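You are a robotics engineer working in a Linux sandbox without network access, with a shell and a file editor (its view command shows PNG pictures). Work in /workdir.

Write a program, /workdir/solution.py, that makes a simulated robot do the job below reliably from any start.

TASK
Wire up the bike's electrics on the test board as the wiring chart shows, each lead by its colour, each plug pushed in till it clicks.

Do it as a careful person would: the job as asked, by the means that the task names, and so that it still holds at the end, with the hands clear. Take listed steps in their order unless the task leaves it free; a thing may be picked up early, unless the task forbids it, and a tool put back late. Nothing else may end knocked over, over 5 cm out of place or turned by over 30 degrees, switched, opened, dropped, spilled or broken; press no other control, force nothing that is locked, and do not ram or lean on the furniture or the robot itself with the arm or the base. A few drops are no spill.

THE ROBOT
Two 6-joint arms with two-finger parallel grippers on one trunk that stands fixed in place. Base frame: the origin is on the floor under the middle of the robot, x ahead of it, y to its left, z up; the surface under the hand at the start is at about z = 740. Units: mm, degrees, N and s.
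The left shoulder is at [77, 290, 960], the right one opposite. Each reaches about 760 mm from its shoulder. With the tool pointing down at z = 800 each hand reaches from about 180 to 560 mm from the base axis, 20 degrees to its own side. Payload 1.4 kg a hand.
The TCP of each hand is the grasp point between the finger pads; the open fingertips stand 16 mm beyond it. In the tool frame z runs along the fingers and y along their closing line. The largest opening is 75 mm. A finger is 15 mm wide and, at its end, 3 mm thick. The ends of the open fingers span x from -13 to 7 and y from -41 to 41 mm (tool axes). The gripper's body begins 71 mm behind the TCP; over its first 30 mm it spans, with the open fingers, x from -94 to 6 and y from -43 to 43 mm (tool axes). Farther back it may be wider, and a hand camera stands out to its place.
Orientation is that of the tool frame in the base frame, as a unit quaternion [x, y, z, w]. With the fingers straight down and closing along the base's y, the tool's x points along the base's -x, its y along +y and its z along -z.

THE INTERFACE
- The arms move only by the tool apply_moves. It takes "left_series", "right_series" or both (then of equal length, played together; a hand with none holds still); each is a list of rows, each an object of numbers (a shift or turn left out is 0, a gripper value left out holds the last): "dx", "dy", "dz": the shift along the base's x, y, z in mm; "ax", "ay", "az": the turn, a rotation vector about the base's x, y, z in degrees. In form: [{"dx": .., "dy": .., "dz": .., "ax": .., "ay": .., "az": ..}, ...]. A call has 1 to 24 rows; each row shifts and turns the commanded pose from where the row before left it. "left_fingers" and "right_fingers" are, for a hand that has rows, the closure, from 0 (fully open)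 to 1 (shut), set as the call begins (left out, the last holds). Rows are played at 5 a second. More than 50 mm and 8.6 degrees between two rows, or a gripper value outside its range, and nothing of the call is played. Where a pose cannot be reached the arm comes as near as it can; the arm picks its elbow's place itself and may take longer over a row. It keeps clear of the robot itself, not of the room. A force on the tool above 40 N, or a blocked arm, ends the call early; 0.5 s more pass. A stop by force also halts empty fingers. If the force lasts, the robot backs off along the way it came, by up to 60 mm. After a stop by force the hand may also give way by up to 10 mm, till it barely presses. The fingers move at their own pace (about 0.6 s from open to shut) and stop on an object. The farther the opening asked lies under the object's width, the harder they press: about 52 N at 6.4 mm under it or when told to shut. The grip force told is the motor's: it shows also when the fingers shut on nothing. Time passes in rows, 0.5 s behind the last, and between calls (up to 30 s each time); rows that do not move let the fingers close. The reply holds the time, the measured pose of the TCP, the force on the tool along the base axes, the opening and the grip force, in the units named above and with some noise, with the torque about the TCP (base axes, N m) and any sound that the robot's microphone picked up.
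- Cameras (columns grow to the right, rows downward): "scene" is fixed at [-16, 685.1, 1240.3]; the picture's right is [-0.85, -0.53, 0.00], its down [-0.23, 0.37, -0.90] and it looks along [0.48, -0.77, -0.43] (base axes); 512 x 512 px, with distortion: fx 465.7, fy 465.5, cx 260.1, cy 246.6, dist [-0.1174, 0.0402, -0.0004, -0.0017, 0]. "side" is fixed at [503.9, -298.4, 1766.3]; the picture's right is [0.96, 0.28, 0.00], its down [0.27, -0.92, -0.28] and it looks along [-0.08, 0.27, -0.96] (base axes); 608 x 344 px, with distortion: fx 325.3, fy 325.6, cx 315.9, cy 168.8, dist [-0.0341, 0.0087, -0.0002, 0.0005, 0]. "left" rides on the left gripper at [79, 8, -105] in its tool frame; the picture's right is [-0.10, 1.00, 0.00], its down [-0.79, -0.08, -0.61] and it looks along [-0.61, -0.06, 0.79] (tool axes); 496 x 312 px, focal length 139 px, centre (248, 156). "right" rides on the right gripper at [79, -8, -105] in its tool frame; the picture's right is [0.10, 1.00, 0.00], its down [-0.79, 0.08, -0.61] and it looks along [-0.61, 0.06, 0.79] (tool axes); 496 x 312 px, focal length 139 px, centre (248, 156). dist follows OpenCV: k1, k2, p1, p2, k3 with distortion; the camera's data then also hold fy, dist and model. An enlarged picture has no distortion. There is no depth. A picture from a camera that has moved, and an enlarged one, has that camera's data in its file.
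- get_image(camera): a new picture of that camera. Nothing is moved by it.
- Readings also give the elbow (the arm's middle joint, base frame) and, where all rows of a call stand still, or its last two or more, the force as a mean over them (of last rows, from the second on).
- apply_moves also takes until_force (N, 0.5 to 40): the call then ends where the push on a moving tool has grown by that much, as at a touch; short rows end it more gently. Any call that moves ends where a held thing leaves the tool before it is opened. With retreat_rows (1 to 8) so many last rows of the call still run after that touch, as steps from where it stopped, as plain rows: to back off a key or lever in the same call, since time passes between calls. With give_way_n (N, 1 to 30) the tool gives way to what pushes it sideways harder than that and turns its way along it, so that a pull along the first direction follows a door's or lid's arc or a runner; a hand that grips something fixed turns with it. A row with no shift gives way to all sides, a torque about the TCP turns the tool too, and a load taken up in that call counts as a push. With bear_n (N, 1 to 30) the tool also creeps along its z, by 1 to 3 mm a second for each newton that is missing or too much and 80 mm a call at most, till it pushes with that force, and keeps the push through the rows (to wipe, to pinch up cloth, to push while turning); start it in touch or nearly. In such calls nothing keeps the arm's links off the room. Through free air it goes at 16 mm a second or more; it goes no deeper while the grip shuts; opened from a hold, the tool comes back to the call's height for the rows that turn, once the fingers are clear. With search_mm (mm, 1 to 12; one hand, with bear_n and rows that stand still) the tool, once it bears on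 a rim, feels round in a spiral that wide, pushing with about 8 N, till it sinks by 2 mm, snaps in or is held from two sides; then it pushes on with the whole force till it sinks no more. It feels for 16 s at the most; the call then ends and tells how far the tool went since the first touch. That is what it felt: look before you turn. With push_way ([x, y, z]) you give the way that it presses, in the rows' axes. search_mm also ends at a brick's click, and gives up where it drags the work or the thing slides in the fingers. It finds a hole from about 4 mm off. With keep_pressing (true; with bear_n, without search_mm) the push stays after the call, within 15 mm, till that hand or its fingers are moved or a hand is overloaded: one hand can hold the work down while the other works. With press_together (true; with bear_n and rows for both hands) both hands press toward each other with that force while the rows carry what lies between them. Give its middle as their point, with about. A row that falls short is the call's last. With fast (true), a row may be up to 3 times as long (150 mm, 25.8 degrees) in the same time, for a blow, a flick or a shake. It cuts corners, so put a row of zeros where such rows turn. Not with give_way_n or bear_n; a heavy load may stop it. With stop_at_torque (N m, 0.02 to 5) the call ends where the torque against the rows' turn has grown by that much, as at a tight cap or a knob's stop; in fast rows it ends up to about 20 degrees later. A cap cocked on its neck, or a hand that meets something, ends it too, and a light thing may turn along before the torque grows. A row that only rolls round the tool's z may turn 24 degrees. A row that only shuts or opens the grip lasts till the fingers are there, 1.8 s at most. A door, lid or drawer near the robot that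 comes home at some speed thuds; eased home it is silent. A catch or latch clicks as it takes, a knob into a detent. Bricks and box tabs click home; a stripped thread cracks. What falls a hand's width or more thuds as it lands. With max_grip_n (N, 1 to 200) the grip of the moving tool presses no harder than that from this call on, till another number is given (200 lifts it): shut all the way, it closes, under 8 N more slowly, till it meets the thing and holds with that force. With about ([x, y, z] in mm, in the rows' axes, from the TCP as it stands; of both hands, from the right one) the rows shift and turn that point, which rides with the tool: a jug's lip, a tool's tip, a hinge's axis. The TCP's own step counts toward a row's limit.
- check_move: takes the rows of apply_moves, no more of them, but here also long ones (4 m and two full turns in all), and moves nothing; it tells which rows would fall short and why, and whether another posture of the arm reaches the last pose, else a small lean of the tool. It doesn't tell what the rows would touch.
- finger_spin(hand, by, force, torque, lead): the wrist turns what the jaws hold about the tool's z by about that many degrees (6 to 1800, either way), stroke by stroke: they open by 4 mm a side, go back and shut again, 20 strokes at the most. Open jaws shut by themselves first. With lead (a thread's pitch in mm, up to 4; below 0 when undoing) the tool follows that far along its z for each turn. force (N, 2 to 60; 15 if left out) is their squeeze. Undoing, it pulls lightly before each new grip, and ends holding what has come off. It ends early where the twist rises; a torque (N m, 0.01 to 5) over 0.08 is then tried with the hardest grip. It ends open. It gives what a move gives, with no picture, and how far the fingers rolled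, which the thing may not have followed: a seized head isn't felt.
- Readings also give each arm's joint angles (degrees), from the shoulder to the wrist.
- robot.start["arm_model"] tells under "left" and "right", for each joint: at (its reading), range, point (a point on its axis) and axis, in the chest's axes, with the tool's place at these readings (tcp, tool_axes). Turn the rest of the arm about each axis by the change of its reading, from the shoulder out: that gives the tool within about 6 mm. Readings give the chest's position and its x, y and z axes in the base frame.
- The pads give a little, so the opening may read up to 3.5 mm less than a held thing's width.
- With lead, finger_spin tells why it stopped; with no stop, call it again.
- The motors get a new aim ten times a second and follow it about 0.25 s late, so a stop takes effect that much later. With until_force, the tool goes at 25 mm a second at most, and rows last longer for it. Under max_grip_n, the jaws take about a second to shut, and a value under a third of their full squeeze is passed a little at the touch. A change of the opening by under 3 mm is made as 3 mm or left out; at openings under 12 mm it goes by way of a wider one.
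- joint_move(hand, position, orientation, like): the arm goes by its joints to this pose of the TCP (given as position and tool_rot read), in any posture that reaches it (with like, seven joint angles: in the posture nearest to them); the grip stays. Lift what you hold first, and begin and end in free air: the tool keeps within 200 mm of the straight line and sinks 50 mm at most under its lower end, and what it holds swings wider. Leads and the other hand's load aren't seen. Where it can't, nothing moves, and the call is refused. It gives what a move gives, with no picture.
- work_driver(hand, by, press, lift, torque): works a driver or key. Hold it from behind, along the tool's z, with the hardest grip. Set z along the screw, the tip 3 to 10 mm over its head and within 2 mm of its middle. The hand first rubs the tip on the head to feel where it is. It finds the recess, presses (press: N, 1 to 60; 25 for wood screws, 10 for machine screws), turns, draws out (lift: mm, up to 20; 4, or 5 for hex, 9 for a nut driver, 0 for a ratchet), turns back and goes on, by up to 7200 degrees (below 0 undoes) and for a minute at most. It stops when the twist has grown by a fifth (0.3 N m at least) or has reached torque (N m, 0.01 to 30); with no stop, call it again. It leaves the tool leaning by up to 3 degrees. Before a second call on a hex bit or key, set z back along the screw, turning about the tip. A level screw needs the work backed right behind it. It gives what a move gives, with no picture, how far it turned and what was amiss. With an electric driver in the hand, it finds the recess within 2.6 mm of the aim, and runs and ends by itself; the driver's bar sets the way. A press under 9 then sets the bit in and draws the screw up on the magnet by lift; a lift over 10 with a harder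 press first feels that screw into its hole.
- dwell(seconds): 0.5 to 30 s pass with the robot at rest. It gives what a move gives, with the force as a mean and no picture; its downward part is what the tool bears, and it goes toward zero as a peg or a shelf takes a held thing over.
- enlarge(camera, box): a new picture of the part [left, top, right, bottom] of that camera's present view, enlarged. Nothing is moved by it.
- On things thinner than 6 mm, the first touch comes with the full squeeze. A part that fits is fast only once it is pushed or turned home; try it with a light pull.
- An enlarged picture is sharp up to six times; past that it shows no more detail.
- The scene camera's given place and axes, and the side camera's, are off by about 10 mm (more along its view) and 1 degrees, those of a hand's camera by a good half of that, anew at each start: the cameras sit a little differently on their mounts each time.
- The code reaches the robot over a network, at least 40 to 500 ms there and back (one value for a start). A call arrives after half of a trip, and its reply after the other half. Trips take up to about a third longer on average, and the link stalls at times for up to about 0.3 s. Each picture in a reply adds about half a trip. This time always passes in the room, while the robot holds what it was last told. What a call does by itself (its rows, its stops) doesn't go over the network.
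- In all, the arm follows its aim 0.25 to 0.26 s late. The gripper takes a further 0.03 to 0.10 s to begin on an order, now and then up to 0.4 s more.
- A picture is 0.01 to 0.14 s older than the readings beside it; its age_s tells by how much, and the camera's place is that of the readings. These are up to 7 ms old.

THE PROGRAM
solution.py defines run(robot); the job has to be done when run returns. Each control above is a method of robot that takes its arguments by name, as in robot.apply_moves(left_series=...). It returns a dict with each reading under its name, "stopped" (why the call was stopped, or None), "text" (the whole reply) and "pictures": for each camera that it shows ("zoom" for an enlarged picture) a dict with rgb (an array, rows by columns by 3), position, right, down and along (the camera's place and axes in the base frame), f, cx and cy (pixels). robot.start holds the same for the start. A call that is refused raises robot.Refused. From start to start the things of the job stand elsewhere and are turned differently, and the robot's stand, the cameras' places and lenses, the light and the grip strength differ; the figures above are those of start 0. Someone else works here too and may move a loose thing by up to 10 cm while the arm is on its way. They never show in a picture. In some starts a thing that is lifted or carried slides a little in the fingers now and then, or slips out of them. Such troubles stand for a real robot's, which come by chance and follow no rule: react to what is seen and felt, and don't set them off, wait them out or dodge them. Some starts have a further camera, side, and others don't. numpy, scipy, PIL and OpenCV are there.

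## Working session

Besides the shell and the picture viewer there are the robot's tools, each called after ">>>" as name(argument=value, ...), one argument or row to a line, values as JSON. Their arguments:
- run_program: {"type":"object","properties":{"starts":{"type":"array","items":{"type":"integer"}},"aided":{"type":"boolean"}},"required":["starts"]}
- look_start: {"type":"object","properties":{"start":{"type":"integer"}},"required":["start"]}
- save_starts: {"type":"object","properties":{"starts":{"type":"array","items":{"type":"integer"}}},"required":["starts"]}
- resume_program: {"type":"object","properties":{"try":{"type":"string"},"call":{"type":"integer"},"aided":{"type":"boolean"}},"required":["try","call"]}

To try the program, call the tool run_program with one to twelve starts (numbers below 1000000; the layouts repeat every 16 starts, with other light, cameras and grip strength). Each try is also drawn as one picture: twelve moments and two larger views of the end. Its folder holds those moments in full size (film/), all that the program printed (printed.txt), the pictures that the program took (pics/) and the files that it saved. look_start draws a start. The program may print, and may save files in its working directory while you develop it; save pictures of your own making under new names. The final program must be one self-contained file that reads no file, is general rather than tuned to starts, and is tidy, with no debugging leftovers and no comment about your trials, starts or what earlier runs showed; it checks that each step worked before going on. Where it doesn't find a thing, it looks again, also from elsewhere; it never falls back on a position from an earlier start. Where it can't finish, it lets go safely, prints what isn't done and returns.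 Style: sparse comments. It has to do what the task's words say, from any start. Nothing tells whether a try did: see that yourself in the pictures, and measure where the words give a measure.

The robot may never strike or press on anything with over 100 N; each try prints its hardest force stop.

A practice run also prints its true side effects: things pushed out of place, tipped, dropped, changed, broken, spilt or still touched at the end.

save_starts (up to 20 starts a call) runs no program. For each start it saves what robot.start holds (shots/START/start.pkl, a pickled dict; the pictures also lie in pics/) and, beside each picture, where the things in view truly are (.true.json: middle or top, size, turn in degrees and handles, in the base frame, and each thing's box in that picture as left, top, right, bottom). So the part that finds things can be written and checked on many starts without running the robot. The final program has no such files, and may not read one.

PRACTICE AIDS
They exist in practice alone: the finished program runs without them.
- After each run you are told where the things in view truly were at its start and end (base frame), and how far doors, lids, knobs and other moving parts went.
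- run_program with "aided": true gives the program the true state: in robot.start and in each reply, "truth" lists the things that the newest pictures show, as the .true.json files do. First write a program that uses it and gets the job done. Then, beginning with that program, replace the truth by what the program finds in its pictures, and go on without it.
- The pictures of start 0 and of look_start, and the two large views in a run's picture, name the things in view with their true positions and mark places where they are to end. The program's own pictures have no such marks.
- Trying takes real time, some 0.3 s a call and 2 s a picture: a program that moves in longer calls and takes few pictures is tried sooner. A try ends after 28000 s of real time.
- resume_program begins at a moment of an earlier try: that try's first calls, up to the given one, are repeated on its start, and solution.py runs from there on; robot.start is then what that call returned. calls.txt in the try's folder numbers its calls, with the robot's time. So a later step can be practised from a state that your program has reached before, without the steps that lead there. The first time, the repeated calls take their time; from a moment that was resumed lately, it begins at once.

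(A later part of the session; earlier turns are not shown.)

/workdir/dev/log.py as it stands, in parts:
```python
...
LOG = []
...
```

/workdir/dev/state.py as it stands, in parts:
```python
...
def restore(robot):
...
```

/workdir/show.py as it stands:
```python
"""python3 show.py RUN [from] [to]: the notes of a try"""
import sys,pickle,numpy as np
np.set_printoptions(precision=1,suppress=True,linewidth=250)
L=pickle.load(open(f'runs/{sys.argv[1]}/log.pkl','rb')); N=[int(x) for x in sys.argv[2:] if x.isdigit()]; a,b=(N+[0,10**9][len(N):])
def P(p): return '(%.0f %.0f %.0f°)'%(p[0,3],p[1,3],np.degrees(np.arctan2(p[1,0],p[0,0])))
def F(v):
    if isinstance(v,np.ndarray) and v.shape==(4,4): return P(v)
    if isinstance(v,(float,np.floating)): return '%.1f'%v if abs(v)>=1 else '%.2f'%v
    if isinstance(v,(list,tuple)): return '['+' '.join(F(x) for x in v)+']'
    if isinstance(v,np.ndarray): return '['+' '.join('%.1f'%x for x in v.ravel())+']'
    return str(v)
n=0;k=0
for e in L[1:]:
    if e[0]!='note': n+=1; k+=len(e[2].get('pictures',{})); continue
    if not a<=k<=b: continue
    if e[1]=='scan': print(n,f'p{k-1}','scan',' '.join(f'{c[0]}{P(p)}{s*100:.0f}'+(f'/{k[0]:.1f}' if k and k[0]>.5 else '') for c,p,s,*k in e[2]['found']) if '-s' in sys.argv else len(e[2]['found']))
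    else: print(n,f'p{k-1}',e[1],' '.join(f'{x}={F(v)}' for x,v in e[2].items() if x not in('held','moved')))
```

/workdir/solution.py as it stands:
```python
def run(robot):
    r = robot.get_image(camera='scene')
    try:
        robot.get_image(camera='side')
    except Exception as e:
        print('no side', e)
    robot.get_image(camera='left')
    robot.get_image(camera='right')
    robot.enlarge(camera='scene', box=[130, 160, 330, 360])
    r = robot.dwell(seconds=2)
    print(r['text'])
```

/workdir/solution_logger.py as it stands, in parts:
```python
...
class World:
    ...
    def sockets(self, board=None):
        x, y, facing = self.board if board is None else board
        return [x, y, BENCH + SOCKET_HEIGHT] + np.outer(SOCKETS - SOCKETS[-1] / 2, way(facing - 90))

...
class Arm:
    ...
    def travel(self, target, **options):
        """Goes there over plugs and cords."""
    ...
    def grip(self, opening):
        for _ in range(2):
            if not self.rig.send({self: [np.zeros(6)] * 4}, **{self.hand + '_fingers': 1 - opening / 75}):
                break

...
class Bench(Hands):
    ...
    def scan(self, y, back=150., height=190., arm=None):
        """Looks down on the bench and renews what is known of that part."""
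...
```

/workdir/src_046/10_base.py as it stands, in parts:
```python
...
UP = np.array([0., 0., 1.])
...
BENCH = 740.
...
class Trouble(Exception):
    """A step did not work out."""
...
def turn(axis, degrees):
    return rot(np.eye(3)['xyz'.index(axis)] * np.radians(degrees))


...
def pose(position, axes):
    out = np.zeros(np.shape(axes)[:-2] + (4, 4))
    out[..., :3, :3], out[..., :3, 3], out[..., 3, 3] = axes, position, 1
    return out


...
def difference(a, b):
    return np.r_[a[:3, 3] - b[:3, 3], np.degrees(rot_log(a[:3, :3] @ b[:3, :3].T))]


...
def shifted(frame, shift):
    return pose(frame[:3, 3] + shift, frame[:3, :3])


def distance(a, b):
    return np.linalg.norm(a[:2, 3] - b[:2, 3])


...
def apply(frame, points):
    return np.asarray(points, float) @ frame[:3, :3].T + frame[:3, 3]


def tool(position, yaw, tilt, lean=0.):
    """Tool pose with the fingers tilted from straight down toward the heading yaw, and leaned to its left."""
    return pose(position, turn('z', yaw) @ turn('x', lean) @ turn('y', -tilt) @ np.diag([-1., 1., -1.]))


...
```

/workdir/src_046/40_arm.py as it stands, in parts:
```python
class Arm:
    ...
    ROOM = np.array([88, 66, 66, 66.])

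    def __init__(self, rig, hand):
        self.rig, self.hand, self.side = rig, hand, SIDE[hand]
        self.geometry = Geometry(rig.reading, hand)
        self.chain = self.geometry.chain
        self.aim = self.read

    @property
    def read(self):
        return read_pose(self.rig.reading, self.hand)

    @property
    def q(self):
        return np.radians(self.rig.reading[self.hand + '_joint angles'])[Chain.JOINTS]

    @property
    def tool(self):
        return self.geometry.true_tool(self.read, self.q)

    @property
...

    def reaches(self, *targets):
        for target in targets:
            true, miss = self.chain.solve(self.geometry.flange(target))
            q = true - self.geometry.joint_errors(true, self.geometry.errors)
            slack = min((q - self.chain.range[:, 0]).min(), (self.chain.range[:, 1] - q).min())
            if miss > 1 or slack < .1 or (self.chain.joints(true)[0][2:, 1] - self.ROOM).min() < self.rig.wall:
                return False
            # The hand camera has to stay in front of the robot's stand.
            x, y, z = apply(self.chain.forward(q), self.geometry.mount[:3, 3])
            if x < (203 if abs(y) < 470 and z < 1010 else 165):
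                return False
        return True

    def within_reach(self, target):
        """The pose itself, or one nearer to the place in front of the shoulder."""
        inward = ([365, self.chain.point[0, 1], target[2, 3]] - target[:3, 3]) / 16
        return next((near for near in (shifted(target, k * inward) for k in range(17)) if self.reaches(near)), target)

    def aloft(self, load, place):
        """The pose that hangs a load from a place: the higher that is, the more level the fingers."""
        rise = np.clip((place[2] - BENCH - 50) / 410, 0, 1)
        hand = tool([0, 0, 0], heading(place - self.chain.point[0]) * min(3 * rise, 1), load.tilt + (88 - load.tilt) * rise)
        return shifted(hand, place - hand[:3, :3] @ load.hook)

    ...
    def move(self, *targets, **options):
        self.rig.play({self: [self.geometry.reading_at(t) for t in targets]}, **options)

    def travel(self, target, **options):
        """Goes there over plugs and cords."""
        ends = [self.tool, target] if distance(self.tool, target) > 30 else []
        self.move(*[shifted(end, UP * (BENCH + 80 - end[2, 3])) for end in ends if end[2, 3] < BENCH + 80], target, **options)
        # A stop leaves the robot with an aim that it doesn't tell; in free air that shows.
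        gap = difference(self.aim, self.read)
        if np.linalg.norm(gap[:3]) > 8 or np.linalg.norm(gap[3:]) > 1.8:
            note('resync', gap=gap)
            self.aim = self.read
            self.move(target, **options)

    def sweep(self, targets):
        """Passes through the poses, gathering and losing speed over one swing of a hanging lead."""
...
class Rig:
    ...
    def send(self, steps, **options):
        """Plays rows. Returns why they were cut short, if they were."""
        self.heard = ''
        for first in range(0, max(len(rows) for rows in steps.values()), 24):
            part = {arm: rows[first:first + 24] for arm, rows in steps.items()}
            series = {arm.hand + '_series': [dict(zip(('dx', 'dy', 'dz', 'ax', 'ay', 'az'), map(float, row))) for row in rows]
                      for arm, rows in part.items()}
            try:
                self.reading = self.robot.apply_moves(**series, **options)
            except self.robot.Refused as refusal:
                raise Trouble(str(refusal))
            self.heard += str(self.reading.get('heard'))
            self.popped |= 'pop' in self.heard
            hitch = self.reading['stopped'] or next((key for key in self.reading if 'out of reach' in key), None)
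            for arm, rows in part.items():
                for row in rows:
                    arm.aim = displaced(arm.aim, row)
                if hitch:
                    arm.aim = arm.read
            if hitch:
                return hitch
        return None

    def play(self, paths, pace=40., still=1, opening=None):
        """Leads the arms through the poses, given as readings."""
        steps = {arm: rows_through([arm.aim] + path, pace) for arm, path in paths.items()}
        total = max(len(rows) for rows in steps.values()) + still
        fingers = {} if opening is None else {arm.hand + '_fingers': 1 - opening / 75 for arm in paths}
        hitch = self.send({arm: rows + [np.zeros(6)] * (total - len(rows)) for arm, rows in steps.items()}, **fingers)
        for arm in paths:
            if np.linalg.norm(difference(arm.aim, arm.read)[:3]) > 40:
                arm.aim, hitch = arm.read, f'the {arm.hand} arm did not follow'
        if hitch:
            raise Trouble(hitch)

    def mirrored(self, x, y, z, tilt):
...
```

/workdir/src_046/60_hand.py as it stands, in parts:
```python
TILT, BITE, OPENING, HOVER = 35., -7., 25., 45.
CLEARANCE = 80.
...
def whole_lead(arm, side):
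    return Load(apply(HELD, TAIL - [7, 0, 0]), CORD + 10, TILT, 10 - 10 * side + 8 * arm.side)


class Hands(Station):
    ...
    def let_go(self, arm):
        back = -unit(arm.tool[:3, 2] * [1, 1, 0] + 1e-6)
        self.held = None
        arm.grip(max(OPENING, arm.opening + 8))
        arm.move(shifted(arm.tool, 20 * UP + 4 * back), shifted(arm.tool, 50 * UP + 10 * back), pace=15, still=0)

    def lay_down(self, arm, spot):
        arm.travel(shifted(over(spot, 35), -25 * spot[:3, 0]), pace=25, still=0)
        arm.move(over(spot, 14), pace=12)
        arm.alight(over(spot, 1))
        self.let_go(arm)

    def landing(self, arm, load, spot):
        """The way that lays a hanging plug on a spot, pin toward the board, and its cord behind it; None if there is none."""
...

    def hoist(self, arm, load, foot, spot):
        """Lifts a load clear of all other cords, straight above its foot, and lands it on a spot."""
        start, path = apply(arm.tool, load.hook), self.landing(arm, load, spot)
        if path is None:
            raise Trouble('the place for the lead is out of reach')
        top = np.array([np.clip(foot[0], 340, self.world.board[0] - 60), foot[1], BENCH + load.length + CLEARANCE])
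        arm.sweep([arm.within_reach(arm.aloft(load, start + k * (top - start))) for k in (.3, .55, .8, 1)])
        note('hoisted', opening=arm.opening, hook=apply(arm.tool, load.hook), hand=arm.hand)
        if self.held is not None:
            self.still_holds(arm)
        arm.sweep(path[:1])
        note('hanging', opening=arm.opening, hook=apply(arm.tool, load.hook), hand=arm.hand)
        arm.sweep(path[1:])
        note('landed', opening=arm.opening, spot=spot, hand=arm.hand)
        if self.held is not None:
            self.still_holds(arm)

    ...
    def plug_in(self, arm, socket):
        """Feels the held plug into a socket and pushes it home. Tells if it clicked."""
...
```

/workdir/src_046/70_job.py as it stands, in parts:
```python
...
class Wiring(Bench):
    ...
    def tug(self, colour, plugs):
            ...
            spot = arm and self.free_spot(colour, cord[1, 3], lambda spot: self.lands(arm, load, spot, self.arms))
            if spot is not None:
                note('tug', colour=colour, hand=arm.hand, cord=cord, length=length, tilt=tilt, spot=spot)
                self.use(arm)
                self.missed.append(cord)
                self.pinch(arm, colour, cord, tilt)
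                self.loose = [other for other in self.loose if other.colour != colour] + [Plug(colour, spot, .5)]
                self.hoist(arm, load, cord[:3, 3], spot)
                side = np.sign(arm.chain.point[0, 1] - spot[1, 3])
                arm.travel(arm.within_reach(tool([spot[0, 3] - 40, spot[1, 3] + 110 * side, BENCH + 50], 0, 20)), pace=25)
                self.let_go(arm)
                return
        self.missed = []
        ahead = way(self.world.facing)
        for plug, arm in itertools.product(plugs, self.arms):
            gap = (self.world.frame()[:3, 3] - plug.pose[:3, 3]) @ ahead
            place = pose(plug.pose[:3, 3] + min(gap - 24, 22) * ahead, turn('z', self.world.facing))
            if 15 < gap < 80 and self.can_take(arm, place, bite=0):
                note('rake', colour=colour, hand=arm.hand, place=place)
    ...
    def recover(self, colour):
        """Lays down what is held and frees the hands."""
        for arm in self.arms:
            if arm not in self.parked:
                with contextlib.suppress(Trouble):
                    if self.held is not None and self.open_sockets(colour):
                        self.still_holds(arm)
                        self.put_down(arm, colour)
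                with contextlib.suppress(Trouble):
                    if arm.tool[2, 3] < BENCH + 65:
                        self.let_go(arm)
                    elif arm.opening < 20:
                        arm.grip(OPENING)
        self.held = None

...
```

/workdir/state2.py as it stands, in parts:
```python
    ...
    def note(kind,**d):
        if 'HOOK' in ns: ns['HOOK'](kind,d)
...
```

View /workdir/v/a.png

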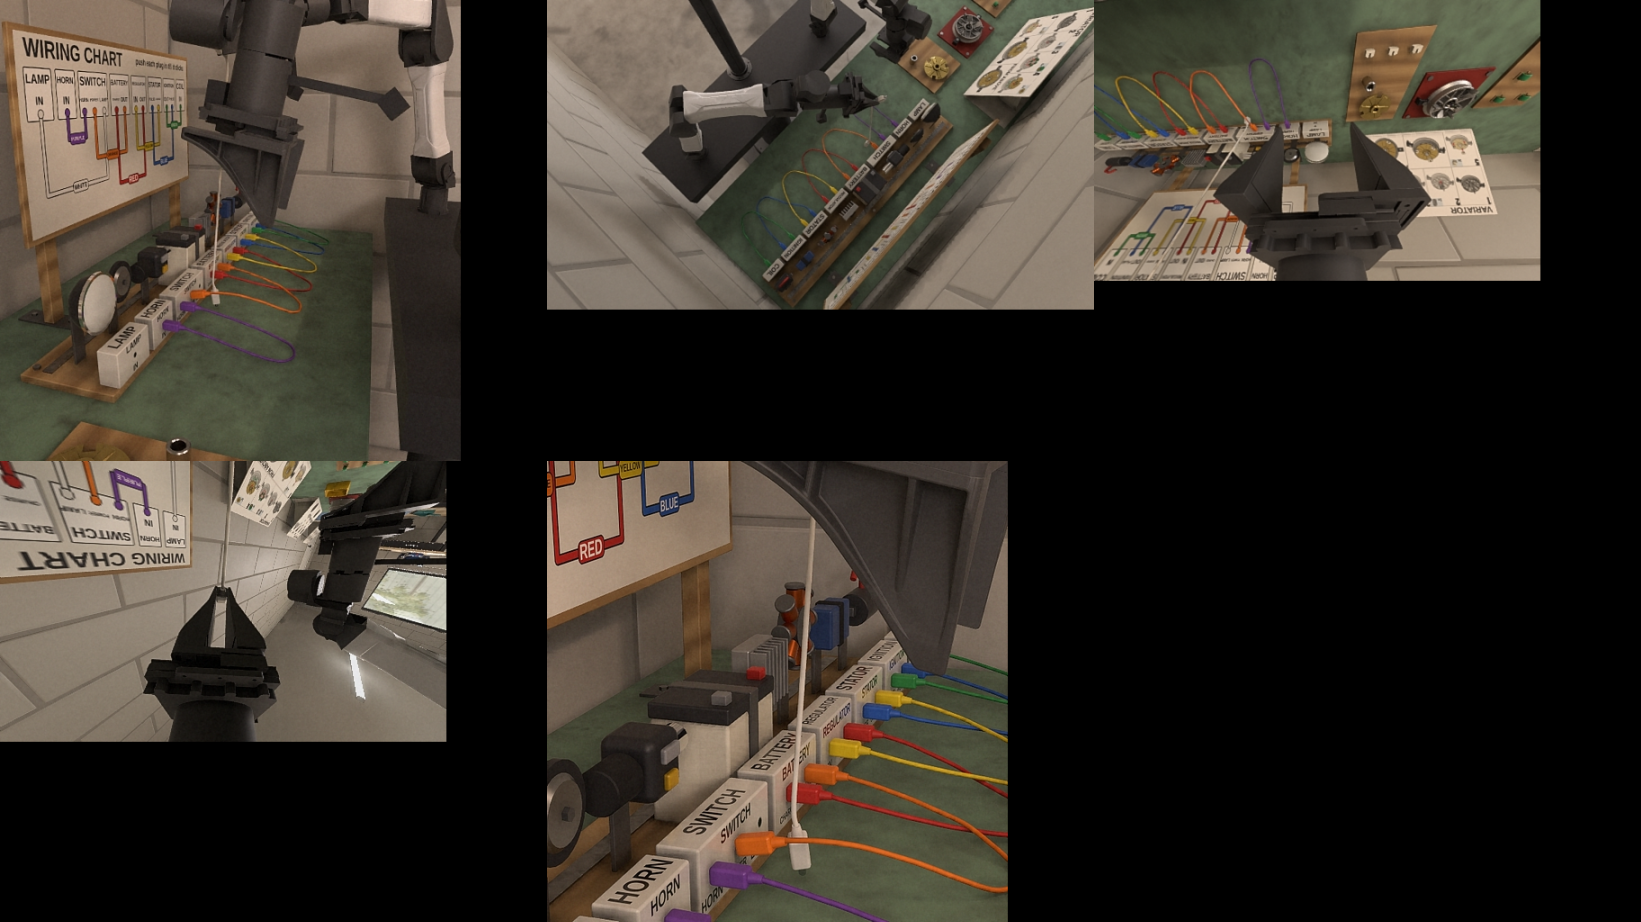

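```bash
cd /workdir && cp solution_logger.py solution.py && cat > t89.py <<'E'
"""troubles by kind, thuds"""
import pickle,glob,sys,collections,re
for run in sys.argv[1:]:
    C=collections.defaultdict(list)
    for d in sorted(glob.glob(f'runs/{run}_start*')):
        L=pickle.load(open(d+'/log.pkl','rb')); k=0
        for e in L[1:]:
            if e[0]=='note':
                if e[1]=='trouble': C[re.sub('white|purple|orange|red|yellow|blue|green|left|right','*',e[2]['text'])[:70]].append(f'{d[-2:]}:{k}')
                continue
            k+=1
            if 'thud' in str(e[2].get('heard')): C['THUD'].append(f'{d[-2:]}:{k}')
            if e[2].get('stopped'): C['STOP '+str(e[2]['stopped'])[:40]].append(f'{d[-2:]}:{k}')
    print(run)
    for t,v in C.items(): print('  ',t,len(v),v[:8])
E
python3 t89.py 036 037 046; python3 show.py 036_start32 | awk '$1>=449 && $1<=480' | cut -c1-150 | head -14;  python3 show.py 037_start48 | awk '$1>=497 && $1<=530' | cut -c1-150 | head -14
```

```text
036
   the * plug did not go in 2 ['26:114', '29:511']
   STOP stopped in row 7 (right hand): the force 3 ['26:177', '31:277', '32:61']
   something lies on or beside the * plug 11 ['27:208', '27:216', '27:311', '28:511', '30:442', '31:70', '31:136', '31:142']
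   the * plug lies otherwise than expected 4 ['27:228', '28:241', '32:45', '33:109']
   the fingers did not get down beside the * plug 15 ['28:309', '29:116', '29:140', '29:153', '29:195', '29:219', '29:243', '30:292']
   the fingers did not close on the plug alone 2 ['29:171', '34:302']
   no * plug there 1 ['29:659']
   STOP stopped in row 1 (left hand): the force  2 ['32:392', '34:348']
   the * arm did not follow 1 ['32:451']
   STOP stopped in row 1 (right hand): the force 1 ['34:194']
037
   the fingers did not get down beside the * plug 9 ['38:402', '39:292', '43:240', '43:373', '43:383', '45:105', '45:120', '45:162']
   the * plug did not go in 8 ['39:219', '39:360', '39:388', '39:622', '48:226', '48:284', '48:604', '48:627']
   something lies on or beside the * plug 11 ['39:268', '40:73', '43:203', '43:215', '43:363', '44:211', '46:180', '46:411']
   THUD 2 ['39:315', '40:165']
   no * plug there 5 ['39:394', '39:402', '39:628', '39:638', '48:510']
   the fingers did not close on the plug alone 3 ['40:231', '45:138', '48:529']
   STOP stopped in row 7 (right hand): the force 1 ['42:262']
   the * plug lies otherwise than expected 1 ['43:227']
   STOP stopped in row 5 (right hand): the force 1 ['48:225']
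   the * arm did not follow 1 ['48:499']
   STOP stopped in row 1 (right hand): the force 1 ['49:328']
046
   STOP stopped in row 8 (right hand): the force 1 ['60:79']
   the fingers did not get down beside the * plug 11 ['60:85', '60:252', '61:115', '63:415', '64:330', '64:342', '64:494', '64:540']
   something lies on or beside the * plug 5 ['60:481', '63:75', '63:81', '63:480', '71:235']
   the * plug did not go in 2 ['64:412', '70:115']
   the * arm did not follow 1 ['64:457']
   THUD 1 ['64:459']
   another cord lies between the fingers and the * plug 2 ['64:477', '64:515']
   no * cord there 3 ['64:523', '64:547', '64:551']
   the fingers did not close on the plug alone 2 ['64:624', '71:542']
   STOP stopped in row 1 (right hand): the force 1 ['67:179']
   the * plug lies otherwise than expected 2 ['71:345', '71:520']
449 p94 shut opening=11.8
451 p94 trouble colour=white text=the right arm did not follow
451 p94 spot cost=28.2 spot=(387 45 -0°)
451 p94 put colour=white spot=(387 45 -0°)
456 p95 scan 2
456 p95 spot cost=87.6 spot=(388 201 -0°)
456 p95 plan colour=white hand=left socket=0 spot=(388 201 -0°) side=-1
456 p95 take colour=white hand=left plug=(397 80 28°) socket=0
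458 p96 close colour=white plug=(395 82 29°) share=0.95 crowding=1.4
462 p97 touch colour=white toe=0.04 pitch=1.1 rise=0.62 share=0.72 off=[-4.4 4.5 -0.1] plug=(394 82 29°)
467 p98 touch colour=white toe=2.9 pitch=-3.9 rise=-2.1 share=0.79 off=[-2.7 4.4 -3.0] plug=(393 82 28°)
468 p98 shut opening=11.8
470 p98 hoisted opening=11.8 hook=[387.8 52.7 1215.3] hand=left
471 p98 hanging opening=11.8 hook=[430.2 199.7 1215.9] hand=left
497 p93 shut opening=12.0
499 p93 trouble colour=white text=the right arm did not follow
499 p93 spot cost=24.4 spot=(386 48 -0°)
499 p93 put colour=white spot=(386 48 -0°)
504 p94 scan 2
506 p95 scan 2
508 p96 scan 2
508 p96 spot cost=57.5 spot=(387 204 -0°)
508 p96 plan colour=white hand=left socket=0 spot=(387 204 -0°) side=-1
508 p96 take colour=white hand=left plug=(357 61 -0°) socket=0
510 p97 close colour=white plug=(366 64 -7°) share=0.13 crowding=0.28
510 p97 trouble colour=white text=no white plug there
514 p98 scan 2
516 p99 scan 2
```

```bash
cd /workdir && cat state2.py; cat dev/x9.py; cat mk.sh; cat final.py; grep -n "class Trouble" -B2 -A4 src/10_base.py
```

```text
"""python3 state2.py RUN:CALL ... -> dev/state.py: what the job knows at these calls, keyed by the robot's time"""
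import sys,pickle,base64,zlib
import lib, numpy as np
S={}
for spec in sys.argv[1:]:
    run,call=spec.split(':')
    src=open(f'runs/{run}/solution.py').read(); dev=src[src.index('def run(robot):'):]; src=src[:src.index('import pickle as _pickle')]
    R=lib.Replay('runs/'+run,int(call)); ns={}
    def note(kind,**d):
        if 'HOOK' in ns: ns['HOOK'](kind,d)
    ns['note']=note; ns['LOG']=[]; ns['ROBOT']=R; ns['FORCE_TUG']=lambda *a:False; exec(src,ns)
    job=ns['Wiring'](R)
    try: job.work()
    except lib.Replay.End: pass
    st={k:v for k,v in R.start.items() if k not in('pictures','truth','text')}
    st['pictures']={h:{**R.start['pictures'][h],'rgb':np.ones((1,1,3))} for h in lib.HANDS}
    S[round(R.calls[int(call)-1][2].get('t',0),1)]=dict(start=st,errors=[a.geometry.errors for a in job.arms],white=[a.geometry.white for a in job.arms],aim=[a.aim for a in job.arms],board=job.world.board,held=job.held,chart=job.chart,filled=job.filled,wall=job.rig.wall,parked=[a in job.parked for a in job.arms],name=spec,views=[(lib.HANDS.index(v.geometry.hand),{k:getattr(v,k) for k in('read','q','f','centre','holes','tips','opening')}) for v in job.world.views],touches=[(lib.HANDS.index(g.hand),r,q) for g,r,q in job.world.touches])
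    print(spec,R.n,list(S)[-1])
open('dev/state.py','w').write(f'''
import pickle as _p, base64 as _b, zlib as _z
STATES=_p.loads(_z.decompress(_b.b64decode({base64.b64encode(zlib.compress(pickle.dumps(S)))!r})))
def restore(robot):
    s=STATES[min(STATES,key=lambda t:abs(t-robot.start['t']))]; now=robot.start; robot.start=s['start']
    job=Wiring(robot); robot.start=job.rig.reading=now
    for a,e,w,m,p in zip(job.arms,s['errors'],s['white'],s['aim'],s['parked']):
        a.geometry.errors,a.geometry.white,a.aim=e,w,m
        if p: job.parked.add(a)
    job.world.board,job.held,job.chart,job.filled,job.rig.wall=s['board'],s['held'],s['chart'],s['filled'],s['wall']
    for h,d in s['views']:
        v=View.__new__(View); v.__dict__.update(d); v.geometry=job.arms[h].geometry; v.update(); job.world.views.append(v)
    job.world.touches+=[(job.arms[h].geometry,r,q) for h,r,q in s['touches']]
    return job
''')


CAP = 330
def run(robot):
    job = restore(robot)
    job.survey = lambda: job.chart
    job.pressed[1] = 1
    job.work()
    print(job.open_colours(), job.proud)
#!/bin/bash
cat src/*.py "$@" dev/log.py > solution.py
python3 -c "import ast;ast.parse(open('solution.py').read())"
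"""builds the clean solution.py: no notes, no logger"""
import glob,re,ast
s=''.join(open(f).read() for f in sorted(glob.glob('src/*.py')))
s=''.join(l for l in s.splitlines(True) if not re.match(r'\s*note\(',l))
assert 'note(' not in s
ast.parse(s); open('solution.py','w').write(s)
29-
30-
31:class Trouble(Exception):
32-    """A step did not work out."""
33-
34-
35-def unit(v):
```

```bash
cd /workdir && python3 show.py 037_start39 -s | awk '$1>=300 && $1<=318' | cut -c1-170; echo; python3 show.py 037_start40 -s | awk '$1>=150 && $1<=168' | cut -c1-170; echo;  python3 show.py 036_start32 -s | awk '$1>=436 && $1<=449' | cut -c1-170; python3 show.py 037_start48 -s | awk '$1>=484 && $1<=497' | cut -c1-170; cat dev/log.py
```

```text
300 p71 scan b(354 -383 31°)100 b(379 -423 31°)100 g(457 -53 -80°)92 g(430 -80 -64°)88 p(374 -220 23°)63/2.0
302 p72 scan o(407 264 -30°)90 o(429 306 -30°)85 g(432 -81 -61°)82 g(458 -54 -80°)73/0.7 p(384 -225 117°)37/2.8
302 p72 spot cost=150.2 spot=(451 158 0°)
302 p72 plan colour=purple hand=right socket=None spot=(451 158 0°) side=-1
302 p72 take colour=purple hand=right plug=(374 -220 23°) socket=None
304 p73 close colour=purple plug=(378 -219 22°) share=0.79 crowding=1.5
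308 p74 touch colour=purple toe=0.46 pitch=6.9 rise=0.99 share=0.81 off=[-5.9 -3.2 -0.6] plug=(377 -221 24°)
312 p75 touch colour=purple toe=0.29 pitch=3.9 rise=0.35 share=0.80 off=[1.3 -0.3 -0.4] plug=(381 -219 24°)
313 p75 shut opening=11.9
315 p75 hoisted opening=11.9 hook=[385.1 -214.4 1216.6] hand=right
316 p75 hanging opening=11.9 hook=[493.6 158.3 1219.0] hand=right
317 p75 landed opening=11.9 spot=(451 158 0°) hand=right
317 p75 spot cost=961.6 spot=(451 150 0°)
317 p75 put colour=purple spot=(451 150 0°)
318 p75 resync gap=[1.2 -5.1 -6.8 -0.7 0.7 -0.4]

151 p40 scan p(392 -245 -49°)99 g(438 39 -0°)97 y(404 21 1°)95 o(390 348 -11°)89 g(435 -9 -4°)89 o(396 395 -11°)88 w(405 98 -18°)88 p(359 -265 -89°)82 w(173 57 -91°)32/2.
154 p41 scan p(356 -262 -90°)100 p(389 -241 -49°)99 w(402 100 -19°)99 b(406 -330 -8°)94 y(401 24 4°)94/0.8 w(416 146 -19°)93 g(435 41 -3°)91/0.6 g(432 -6 -5°)91 b(398 -37
154 p41 spot cost=263.1 spot=(404 -104 -1°)
154 p41 plan colour=yellow hand=left socket=7 spot=(404 -104 -1°) side=-1
154 p41 take colour=yellow hand=left plug=(404 21 1°) socket=7
156 p42 close colour=yellow plug=(402 23 2°) share=1.0 crowding=0.00
160 p43 touch colour=yellow toe=0.13 pitch=-0.35 rise=-0.09 share=1.0 off=[-0.2 -0.0 -0.1] plug=(402 22 3°)
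161 p43 shut opening=11.9
163 p43 hoisted opening=11.9 hook=[414.2 20.1 1213.9] hand=left
164 p43 hanging opening=11.9 hook=[445.6 -103.0 1216.9] hand=left
165 p43 landed opening=11.9 spot=(404 -104 -1°) hand=left

438 p91 scan w(430 71 -15°)97 w(441 119 -14°)48
440 p92 scan w(431 71 -15°)86
441 p92 spot cost=82.0 spot=(388 197 -0°)
441 p92 plan colour=white hand=right socket=4 spot=(388 197 -0°) side=1
441 p92 take colour=white hand=right plug=(430 71 -15°) socket=4
443 p93 close colour=white plug=(427 71 -14°) share=1.0 crowding=0.00
448 p94 touch colour=white toe=0.07 pitch=-1.3 rise=0.51 share=0.91 off=[0.8 -1.0 -0.1] plug=(428 71 -14°)
449 p94 shut opening=11.8
487 p90 scan w(435 69 -16°)99 w(440 119 -11°)59/0.6
489 p91 scan w(439 118 -17°)71 w(425 72 -11°)40
490 p91 spot cost=69.2 spot=(387 200 -0°)
490 p91 plan colour=white hand=right socket=4 spot=(387 200 -0°) side=1
490 p91 take colour=white hand=right plug=(435 69 -16°) socket=4
492 p92 close colour=white plug=(434 70 -16°) share=1.0 crowding=0.00
496 p93 touch colour=white toe=0.36 pitch=0.78 rise=0.83 share=0.97 off=[0.2 -2.2 -0.4] plug=(435 70 -17°)
497 p93 shut opening=12.0


import pickle as _pickle, traceback as _traceback, time as _time
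LOG = []
CAP = globals().get('CAP', 1300)
HOOK = globals().get('HOOK', lambda kind, data: None)
FORCE_TUG = globals().get('FORCE_TUG', lambda job, colour: False)
class _End(BaseException): pass
def note(kind, **data):
    LOG.append(('note', kind, data))
    HOOK(kind, data)
class Logged:
    def __init__(self, robot):
        self.robot, self.start, self.Refused = robot, robot.start, robot.Refused
        self.n = 0
        LOG.append(('start', {}, self.strip(robot.start)))
    def strip(self, r):
        r = dict(r)
        r['pictures'] = {k: {a: b for a, b in p.items() if a != 'rgb'} for k, p in r.get('pictures', {}).items()}
        r['cpu'] = _time.process_time()
        return r
    def __getattr__(self, name):
        def call(**kw):
            if self.n >= CAP: raise _End()
            try:
                r = getattr(self.robot, name)(**kw)
            except self.Refused as e:
                LOG.append((name, kw, {'refused': str(e)}))
                raise
            self.n += 1
            LOG.append((name, kw, self.strip(r)))
            return r
        return call
_run = run
def run(robot):
    global ROBOT
    ROBOT = Logged(robot)
    try:
        _run(ROBOT)
    except _End:
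        print('capped')
    except Exception:
        print(_traceback.format_exc()[-900:])
    finally:
        _pickle.dump(LOG, open('log.pkl', 'wb'))
```

```bash
cd /workdir && python3 - <<'E'
import re
def sub(f,a,b):
    s=open(f).read(); assert s.count(a)==1,(f,a,s.count(a)); open(f,'w').write(s.replace(a,b))
sub('src/40_arm.py','''    def reaches(self, *targets):''','''    @property
    def lag(self):
        return distance(self.aim, self.read)

    def reaches(self, *targets):''')
sub('src/40_arm.py','''        self.move(*[shifted(end, UP * (BENCH + 80 - end[2, 3])) for end in ends if end[2, 3] < BENCH + 80], target, **options)
''','''        with contextlib.suppress(Lagging):
            self.move(*[shifted(end, UP * (BENCH + 80 - end[2, 3])) for end in ends if end[2, 3] < BENCH + 80], target, **options)
''')
sub('src/40_arm.py','''        for arm in paths:
            if np.linalg.norm(difference(arm.aim, arm.read)[:3]) > 40:
                arm.aim, hitch = arm.read, f'the {arm.hand} arm did not follow'
        if hitch:
            raise Trouble(hitch)
''','''        if hitch:
            raise Trouble(hitch)
        for arm in paths:
            if arm.lag > 35:
                raise Lagging(f'the {arm.hand} arm did not follow')
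''')
sub('src/10_base.py','''    """A step did not work out."""
''','''    """A step did not work out."""


class Lagging(Trouble):
    """Something holds an arm back from its aim."""
''')
sub('src/60_hand.py','''    def hoist(self, arm, load, foot, spot):
        """Lifts a load clear of all other cords, straight above its foot, and lands it on a spot."""
        start, path = apply(arm.tool, load.hook), self.landing(arm, load, spot)
        if path is None:
            raise Trouble('the place for the lead is out of reach')
        top = np.array([np.clip(foot[0], 340, self.world.board[0] - 60), foot[1], BENCH + load.length + CLEARANCE])
        arm.sweep([arm.within_reach(arm.aloft(load, start + k * (top - start))) for k in (.3, .55, .8, 1)])
        note('hoisted', opening=arm.opening, hook=apply(arm.tool, load.hook), hand=arm.hand)
''','''    def lift(self, arm, load, foot):
        """Lifts a load straight above its foot. If that hooks under another cord, it is let down and drawn out toward the held end."""
        out = np.sign(arm.tool[1, 3] - foot[1])
        for back, across in ((0, 0), (40, 80), (80, -80)):
            start = apply(arm.tool, load.hook)
            x = np.clip(min(foot[0], self.world.board[0] - 60) - back, 340, None)
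            top = np.array([x, foot[1] + out * across, BENCH + load.length + CLEARANCE])
            try:
                return arm.sweep([arm.within_reach(arm.aloft(load, start + k * (top - start))) for k in (.3, .55, .8, 1)])
            except Lagging:
                note('snag', lag=arm.lag, hook=apply(arm.tool, load.hook), hand=arm.hand)
                arm.sweep([arm.within_reach(arm.aloft(load, top - 170 * UP))])
        raise Trouble('the lead is caught')

    def hoist(self, arm, load, foot, spot):
        """Lifts a load clear of all other cords and lands it on a spot."""
        path = self.landing(arm, load, spot)
        if path is None:
            raise Trouble('the place for the lead is out of reach')
        self.lift(arm, load, foot)
        note('hoisted', opening=arm.opening, hook=apply(arm.tool, load.hook), hand=arm.hand, lag=arm.lag)
''')
E
grep -n "def distance" -A3 src/10_base.py; grep -n "def difference" -A4 src/10_base.py
python3 state2.py 046_start64:456 037_start48:498 036_start32:450
cat > dev/x10.py <<'E'


CAP = 200
def run(robot):
    job = restore(robot)
    arm = job.arms[1]
    foot = apply(pose([440, 118, BENCH + 6], turn('z', -17)), PIN_TIP / 2)
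    job.hoist(arm, whole_lead(arm, 1), foot, pose([388, 201, BENCH + 6], np.eye(3)))
    robot.get_image(camera='scene')
    for socket, hole in enumerate(job.world.sockets()):
        job.served[socket] = [arm]
    print(job.plug_in(arm, 4))
    job.scan(150)
    print([(k, {a: np.round(b, 1) if not isinstance(b, str) else b for a, b in d.items()}) for _, k, d in [e for e in LOG if e[0] == 'note'] if k in ('snag', 'hoisted')])
E
./mk.sh dev/state.py dev/x10.py
```

```text
89:def distance(a, b):
90-    return np.linalg.norm(a[:2, 3] - b[:2, 3])
91-
92-
77:def difference(a, b):
78-    return np.r_[a[:3, 3] - b[:3, 3], np.degrees(rot_log(a[:3, :3] @ b[:3, :3].T))]
79-
80-
81-def displaced(frame, step):
046_start64:456 456 678.8
037_start48:498 498 825.2
036_start32:450 450 817.4
```

```bash
cd /workdir && sed -i 's/        return distance(self.aim, self.read)/        return np.linalg.norm(difference(self.aim, self.read)[:3])/' src/40_arm.py && ./mk.sh dev/state.py dev/x10.py && grep -n "def lag" -A2 solution.py
```

```text
798:    def lag(self):
799-        return np.linalg.norm(difference(self.aim, self.read)[:3])
800-
```

>>> resume_program(
  try="046_start64",
  call=456,
)

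```text
start 64: the program ran to its end; ended at 725 s after 23 calls; force stops 0; side effects: none; picture: runs/048_start64/film.png
truly, at the start (base frame, mm): white lead middle [337.0, 112.0, 742.0]; white plug middle [452.0, 122.0, 746.0], turned -103.0 degrees; white plug middle [441.0, 75.0, 746.0], turned -103.0 degrees; purple lead middle [289.0, -199.0, 742.0]; purple plug middle [393.0, -244.0, 746.0], turned -128.0 degrees; purple plug middle [363.0, -283.0, 746.0], turned -120.0 degrees; orange lead middle [279.0, 268.0, 743.0]; orange plug middle [389.0, 295.0, 746.0], turned -87.0 degrees; orange plug middle [384.0, 278.0, 746.0], turned -71.0 degrees; red lead middle [257.0, -178.0, 744.0]; red plug middle [359.0, -145.0, 746.0], turned -92.0 degrees; red plug middle [374.0, -199.0, 747.0], turned -90.0 degrees; yellow lead middle [266.0, 199.0, 742.0]; yellow plug middle [378.0, 189.0, 746.0], turned -104.0 degrees; yellow plug middle [364.0, 143.0, 746.0], turned -109.0 degrees; blue lead middle [333.0, -325.0, 742.0]
truly, at the end (base frame, mm): white lead middle [347.0, 112.0, 751.0]; white plug middle [417.0, 195.0, 747.0], turned -86.0 degrees; white plug middle [479.0, 84.0, 777.0], turned -89.0 degrees; purple lead middle [372.0, 205.0, 757.0]; purple plug middle [479.0, 238.0, 778.0], turned -90.0 degrees; purple plug middle [479.0, 170.0, 778.0], turned -90.0 degrees; orange lead middle [374.0, 52.0, 760.0]; orange plug middle [478.0, 127.0, 779.0], turned -90.0 degrees; orange plug middle [479.0, -20.0, 778.0], turned -90.0 degrees; red lead middle [375.0, -52.0, 758.0]; red plug middle [479.0, 23.0, 778.0], turned -89.0 degrees; red plug middle [479.0, -128.0, 778.0], turned -90.0 degrees; yellow lead middle [375.0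, -158.0, 758.0]; yellow plug middle [479.0, -85.0, 778.0], turned -91.0 degrees; yellow plug middle [479.0, -234.0, 778.0], turned -90.0 degrees; blue lead middle [376.0, -276.0, 757.0]
True
[('snag', {'lag': np.float64(58.0), 'hook': array([ 417.5,  110.5, 1163. ]), 'hand': 'right'}), ('hoisted', {'opening': np.float64(12.2), 'hook': array([ 379. ,   35.2, 1212.4]), 'hand': 'right', 'lag': np.float64(7.8)})]
```

>>> resume_program(
  try="037_start48",
  call=498,
)

```text
start 48: the program ran to its end; ended at 877 s after 24 calls; force stops 1, the hardest at 49 N; side effects: none; picture: runs/049_start48/film.png
truly, at the start (base frame, mm): white lead middle [337.0, 112.0, 742.0]; white plug middle [452.0, 122.0, 746.0], turned -103.0 degrees; white plug middle [441.0, 75.0, 746.0], turned -103.0 degrees; purple lead middle [289.0, -199.0, 742.0]; purple plug middle [393.0, -244.0, 746.0], turned -128.0 degrees; purple plug middle [363.0, -283.0, 746.0], turned -120.0 degrees; orange lead middle [279.0, 268.0, 743.0]; orange plug middle [389.0, 295.0, 746.0], turned -87.0 degrees; orange plug middle [384.0, 278.0, 746.0], turned -71.0 degrees; red lead middle [257.0, -178.0, 744.0]; red plug middle [359.0, -145.0, 746.0], turned -91.0 degrees; red plug middle [375.0, -199.0, 747.0], turned -90.0 degrees; yellow lead middle [266.0, 200.0, 742.0]; yellow plug middle [378.0, 189.0, 746.0], turned -104.0 degrees; yellow plug middle [364.0, 143.0, 746.0], turned -109.0 degrees; blue lead middle [333.0, -325.0, 742.0]
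truly, at the end (base frame, mm): white lead middle [351.0, 146.0, 752.0]; white plug middle [420.0, 260.0, 747.0], turned -77.0 degrees; white plug middle [479.0, 84.0, 778.0], turned -89.0 degrees; purple lead middle [372.0, 204.0, 756.0]; purple plug middle [479.0, 238.0, 778.0], turned -90.0 degrees; purple plug middle [479.0, 170.0, 777.0], turned -90.0 degrees; orange lead middle [374.0, 54.0, 759.0]; orange plug middle [478.0, 127.0, 779.0], turned -90.0 degrees; orange plug middle [479.0, -20.0, 778.0], turned -90.0 degrees; red lead middle [375.0, -53.0, 757.0]; red plug middle [479.0, 23.0, 777.0], turned -90.0 degrees; red plug middle [479.0, -128.0, 778.0], turned -90.0 degrees; yellow lead middle [375.0, -156.0, 760.0]; yellow plug middle [479.0, -84.0, 778.0], turned -91.0 degrees; yellow plug middle [479.0, -233.0, 779.0], turned -90.0 degrees; blue lead middle [376.0, -276.0, 759.0]
True
[('snag', {'lag': np.float64(57.1), 'hook': array([ 417.3,  110. , 1164.3]), 'hand': 'right'}), ('hoisted', {'opening': np.float64(12.0), 'hook': array([ 378.9,   35. , 1216.7]), 'hand': 'right', 'lag': np.float64(4.2)})]
```

>>> resume_program(
  try="036_start32",
  call=450,
)

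```text
start 32: the program ran to its end; ended at 872 s after 23 calls; force stops 2, the hardest at 40 N; side effects: none; picture: runs/050_start32/film.png
truly, at the start (base frame, mm): white lead middle [337.0, 112.0, 742.0]; white plug middle [452.0, 122.0, 746.0], turned -103.0 degrees; white plug middle [441.0, 75.0, 746.0], turned -103.0 degrees; purple lead middle [289.0, -199.0, 742.0]; purple plug middle [393.0, -244.0, 746.0], turned -128.0 degrees; purple plug middle [363.0, -283.0, 746.0], turned -120.0 degrees; orange lead middle [279.0, 268.0, 743.0]; orange plug middle [389.0, 295.0, 746.0], turned -87.0 degrees; orange plug middle [384.0, 278.0, 746.0], turned -71.0 degrees; red lead middle [257.0, -178.0, 744.0]; red plug middle [359.0, -145.0, 746.0], turned -92.0 degrees; red plug middle [374.0, -199.0, 747.0], turned -90.0 degrees; yellow lead middle [266.0, 199.0, 742.0]; yellow plug middle [378.0, 189.0, 746.0], turned -104.0 degrees; yellow plug middle [364.0, 143.0, 746.0], turned -109.0 degrees; blue lead middle [333.0, -325.0, 742.0]
truly, at the end (base frame, mm): white lead middle [346.0, 109.0, 751.0]; white plug middle [414.0, 193.0, 746.0], turned -84.0 degrees; white plug middle [479.0, 84.0, 778.0], turned -89.0 degrees; purple lead middle [371.0, 203.0, 756.0]; purple plug middle [479.0, 238.0, 778.0], turned -90.0 degrees; purple plug middle [479.0, 170.0, 777.0], turned -89.0 degrees; orange lead middle [374.0, 53.0, 760.0]; orange plug middle [478.0, 127.0, 779.0], turned -90.0 degrees; orange plug middle [479.0, -20.0, 778.0], turned -90.0 degrees; red lead middle [375.0, -52.0, 757.0]; red plug middle [479.0, 23.0, 778.0], turned -90.0 degrees; red plug middle [479.0, -128.0, 777.0], turned -90.0 degrees; yellow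 lead middle [375.0, -158.0, 758.0]; yellow plug middle [479.0, -85.0, 777.0], turned -89.0 degrees; yellow plug middle [479.0, -234.0, 778.0], turned -90.0 degrees; blue lead middle [376.0, -276.0, 758.0]
True
[('snag', {'lag': np.float64(56.2), 'hook': array([ 415. ,  111.4, 1165. ]), 'hand': 'right'}), ('hoisted', {'opening': np.float64(11.8), 'hook': array([ 377.5,   34.9, 1213.3]), 'hand': 'right', 'lag': np.float64(6.9)})]
```

```bash
cd /workdir && python3 - <<'E'
def sub(f,a,b):
    s=open(f).read(); assert s.count(a)==1,(f,a,s.count(a)); open(f,'w').write(s.replace(a,b))
sub('src/60_hand.py','''    def lay_down(self, arm, spot):''','''    def lower(self, arm, x, y):
        arm.travel(arm.within_reach(tool([x, y, BENCH + 50], 0, 20)), pace=25)

    def lay_down(self, arm, spot):''')
sub('src/70_job.py','''                side = np.sign(arm.chain.point[0, 1] - spot[1, 3])
                arm.travel(arm.within_reach(tool([spot[0, 3] - 40, spot[1, 3] + 110 * side, BENCH + 50], 0, 20)), pace=25)
''','''                self.lower(arm, spot[0, 3] - 40, spot[1, 3] + 110 * np.sign(arm.chain.point[0, 1] - spot[1, 3]))
''')
sub('src/70_job.py','''                with contextlib.suppress(Trouble):
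                    if arm.tool[2, 3] < BENCH + 65:
                        self.let_go(arm)
                    elif arm.opening < 20:
                        arm.grip(OPENING)
''','''                with contextlib.suppress(Trouble):
                    if arm.opening < 20 and arm.tool[2, 3] > BENCH + 65:
                        self.lower(arm, self.world.board[0] - 130, arm.tool[1, 3])
                with contextlib.suppress(Trouble):
                    if arm.opening < 20 or arm.tool[2, 3] < BENCH + 65:
                        self.let_go(arm)
''')
E
./mk.sh && cat src/10_base.py | sed -n 1,175p
```

```text
"""Wires the test board: reads the chart, then plugs each lead into the two sockets of its colour."""
import collections
import contextlib
import copy
import itertools

import cv2
import numpy as np
from scipy import ndimage
from scipy.optimize import least_squares
from scipy.signal import find_peaks
from scipy.spatial.transform import Rotation

HANDS = ('left', 'right')
SIDE = {'left': 1, 'right': -1}
UP = np.array([0., 0., 1.])
WIDTH, HEIGHT = 496, 312
FOCAL = 138.8
BENCH = 740.

# The board: sockets along its front, from the lamp's end.
SOCKETS = np.array([0, 90.3, 157.8, 200.75, 243.75, 305, 348, 413.25, 456.25, 518.9, 561.9, 624.4, 667.4, 742.3])
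SOCKET_HEIGHT = 38.
HOLE_RADIUS = 3.25
WALL_GAP = 85.
# The fingertip corner that the hand camera sees outermost: x, y beyond the pad, z (tool frame).
TIP = np.array([6.5, 3.2, 14.7])
TOE = np.array([5.6, 0., 15.6])


class Trouble(Exception):
    """A step did not work out."""


class Lagging(Trouble):
    """Something holds an arm back from its aim."""


def unit(v):
    return v / np.linalg.norm(v, axis=-1, keepdims=True)


def rot(vector):
    return Rotation.from_rotvec(vector).as_matrix()


def rot_log(matrix):
    return Rotation.from_matrix(matrix).as_rotvec()


def turn(axis, degrees):
    return rot(np.eye(3)['xyz'.index(axis)] * np.radians(degrees))


def wrap(degrees):
    return (degrees + 180) % 360 - 180


def heading(v):
    return np.degrees(np.arctan2(v[1], v[0]))


def way(degrees):
    return np.array([np.cos(np.radians(degrees)), np.sin(np.radians(degrees)), 0.])


def pose(position, axes):
    out = np.zeros(np.shape(axes)[:-2] + (4, 4))
    out[..., :3, :3], out[..., :3, 3], out[..., 3, 3] = axes, position, 1
    return out


def nudge(six):
    return pose(six[:3], rot(np.radians(six[3:6])))


def difference(a, b):
    return np.r_[a[:3, 3] - b[:3, 3], np.degrees(rot_log(a[:3, :3] @ b[:3, :3].T))]


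def displaced(frame, step):
    return pose(frame[:3, 3] + step[:3], rot(np.radians(step[3:])) @ frame[:3, :3])


def shifted(frame, shift):
    return pose(frame[:3, 3] + shift, frame[:3, :3])


def distance(a, b):
    return np.linalg.norm(a[:2, 3] - b[:2, 3])


def inverse(frame):
    return np.linalg.inv(frame)


def apply(frame, points):
    return np.asarray(points, float) @ frame[:3, :3].T + frame[:3, 3]


def tool(position, yaw, tilt, lean=0.):
    """Tool pose with the fingers tilted from straight down toward the heading yaw, and leaned to its left."""
    return pose(position, turn('z', yaw) @ turn('x', lean) @ turn('y', -tilt) @ np.diag([-1., 1., -1.]))


def sample(image, points):
    flat = np.asarray(points, np.float32).reshape(-1, 2) - np.float32(.5)
    count = len(flat)
    grid = np.zeros(((count // 512 + 1) * 512, 2), np.float32)
    grid[:count] = flat
    out = cv2.remap(image, grid.reshape(-1, 512, 2), None, cv2.INTER_LINEAR, borderMode=cv2.BORDER_REPLICATE)
    return out.reshape((-1,) + image.shape[2:])[:count].reshape(np.shape(points)[:-1] + image.shape[2:])


def inside(points, margin=0):
    return ((points > margin) & (points < [WIDTH - margin, HEIGHT - margin])).all(-1)


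class Chain:
    """Kinematics of one arm."""
    JOINTS = [0, 1, 3, 4, 5, 6]

    def __init__(self, start, hand):
        model, origin = start['arm_model'][hand], np.array(start['chest position'])
        self.at = np.radians(model['at'])[self.JOINTS]
        self.range = np.radians(model['range'])[self.JOINTS]
        self.point = np.array(model['point'])[self.JOINTS] + origin
        self.axis = unit(np.array(model['axis'])[self.JOINTS])
        self.cross = np.array([np.cross(np.eye(3), a) for a in self.axis])
        self.home = pose(model['tcp'] + origin, Rotation.from_matrix(np.transpose(model['tool_axes'])).as_matrix())

    def links(self, q):
        angle = (np.asarray(q) - self.at)[..., None, None]
        axes = np.eye(3) + np.sin(angle) * self.cross + (1 - np.cos(angle)) * (self.cross @ self.cross)
        frames = pose(self.point - (axes @ self.point[..., None])[..., 0], axes)
        for j in range(1, 6):
            frames[..., j, :, :] = frames[..., j - 1, :, :] @ frames[..., j, :, :]
        return frames

    def forward(self, q):
        return self.links(q)[..., 5, :, :] @ self.home

    def joints(self, q):
        frames = self.links(q)
        return (np.einsum('jab,jb->ja', frames[:, :3, :3], self.point) + frames[:, :3, 3],
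                np.einsum('jab,jb->ja', frames[:, :3, :3], self.axis), frames[5] @ self.home)

    def solve(self, target, q=None):
        """Joint angles for a pose, and by how much they miss it."""
        q = np.radians([20., 25, 100, 50, 90, 0]) if q is None else q
        weight = np.array([1, 1, 1, 200, 200, 200.])
        for _ in range(40):
            points, axes, now = self.joints(q)
            error = np.r_[target[:3, 3] - now[:3, 3], rot_log(target[:3, :3] @ now[:3, :3].T)] * weight
            if np.linalg.norm(error) < .05:
                break
            jac = np.r_[np.cross(axes, now[:3, 3] - points).T, axes.T] * weight[:, None]
            step = jac.T @ np.linalg.solve(jac @ jac.T + 100 * np.eye(6), error)
            q = np.clip(q + step * min(1, .4 / np.abs(step).max()), *self.range.T)
        return q, np.linalg.norm(error)


class Geometry:
    """What one arm's readings mean: errors of its tool, camera seat, base and joints."""
    TOOL, SEAT, BASE, JOINTS = slice(0, 6), slice(6, 12), slice(12, 15), slice(15, 33)
    SPREAD = np.array([5, 4, 5, .3, .3, .3] + [7, 7, 9, .6, .6, .6] + [3, 3, 4] + [1, 1, 1, 2.5, 2.5, 2.5] + [.3] * 12)

    def __init__(self, start, hand):
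        self.hand, self.chain = hand, Chain(start, hand)
        self.errors = np.zeros(len(self.SPREAD))
        picture = start['pictures'][hand]
        self.mount = inverse(read_pose(start, hand)) @ camera_pose(picture)
        self.white = np.percentile(np.reshape(picture['rgb'], (-1, 3)), 95, axis=0)

    def joint_errors(self, q, errors):
```

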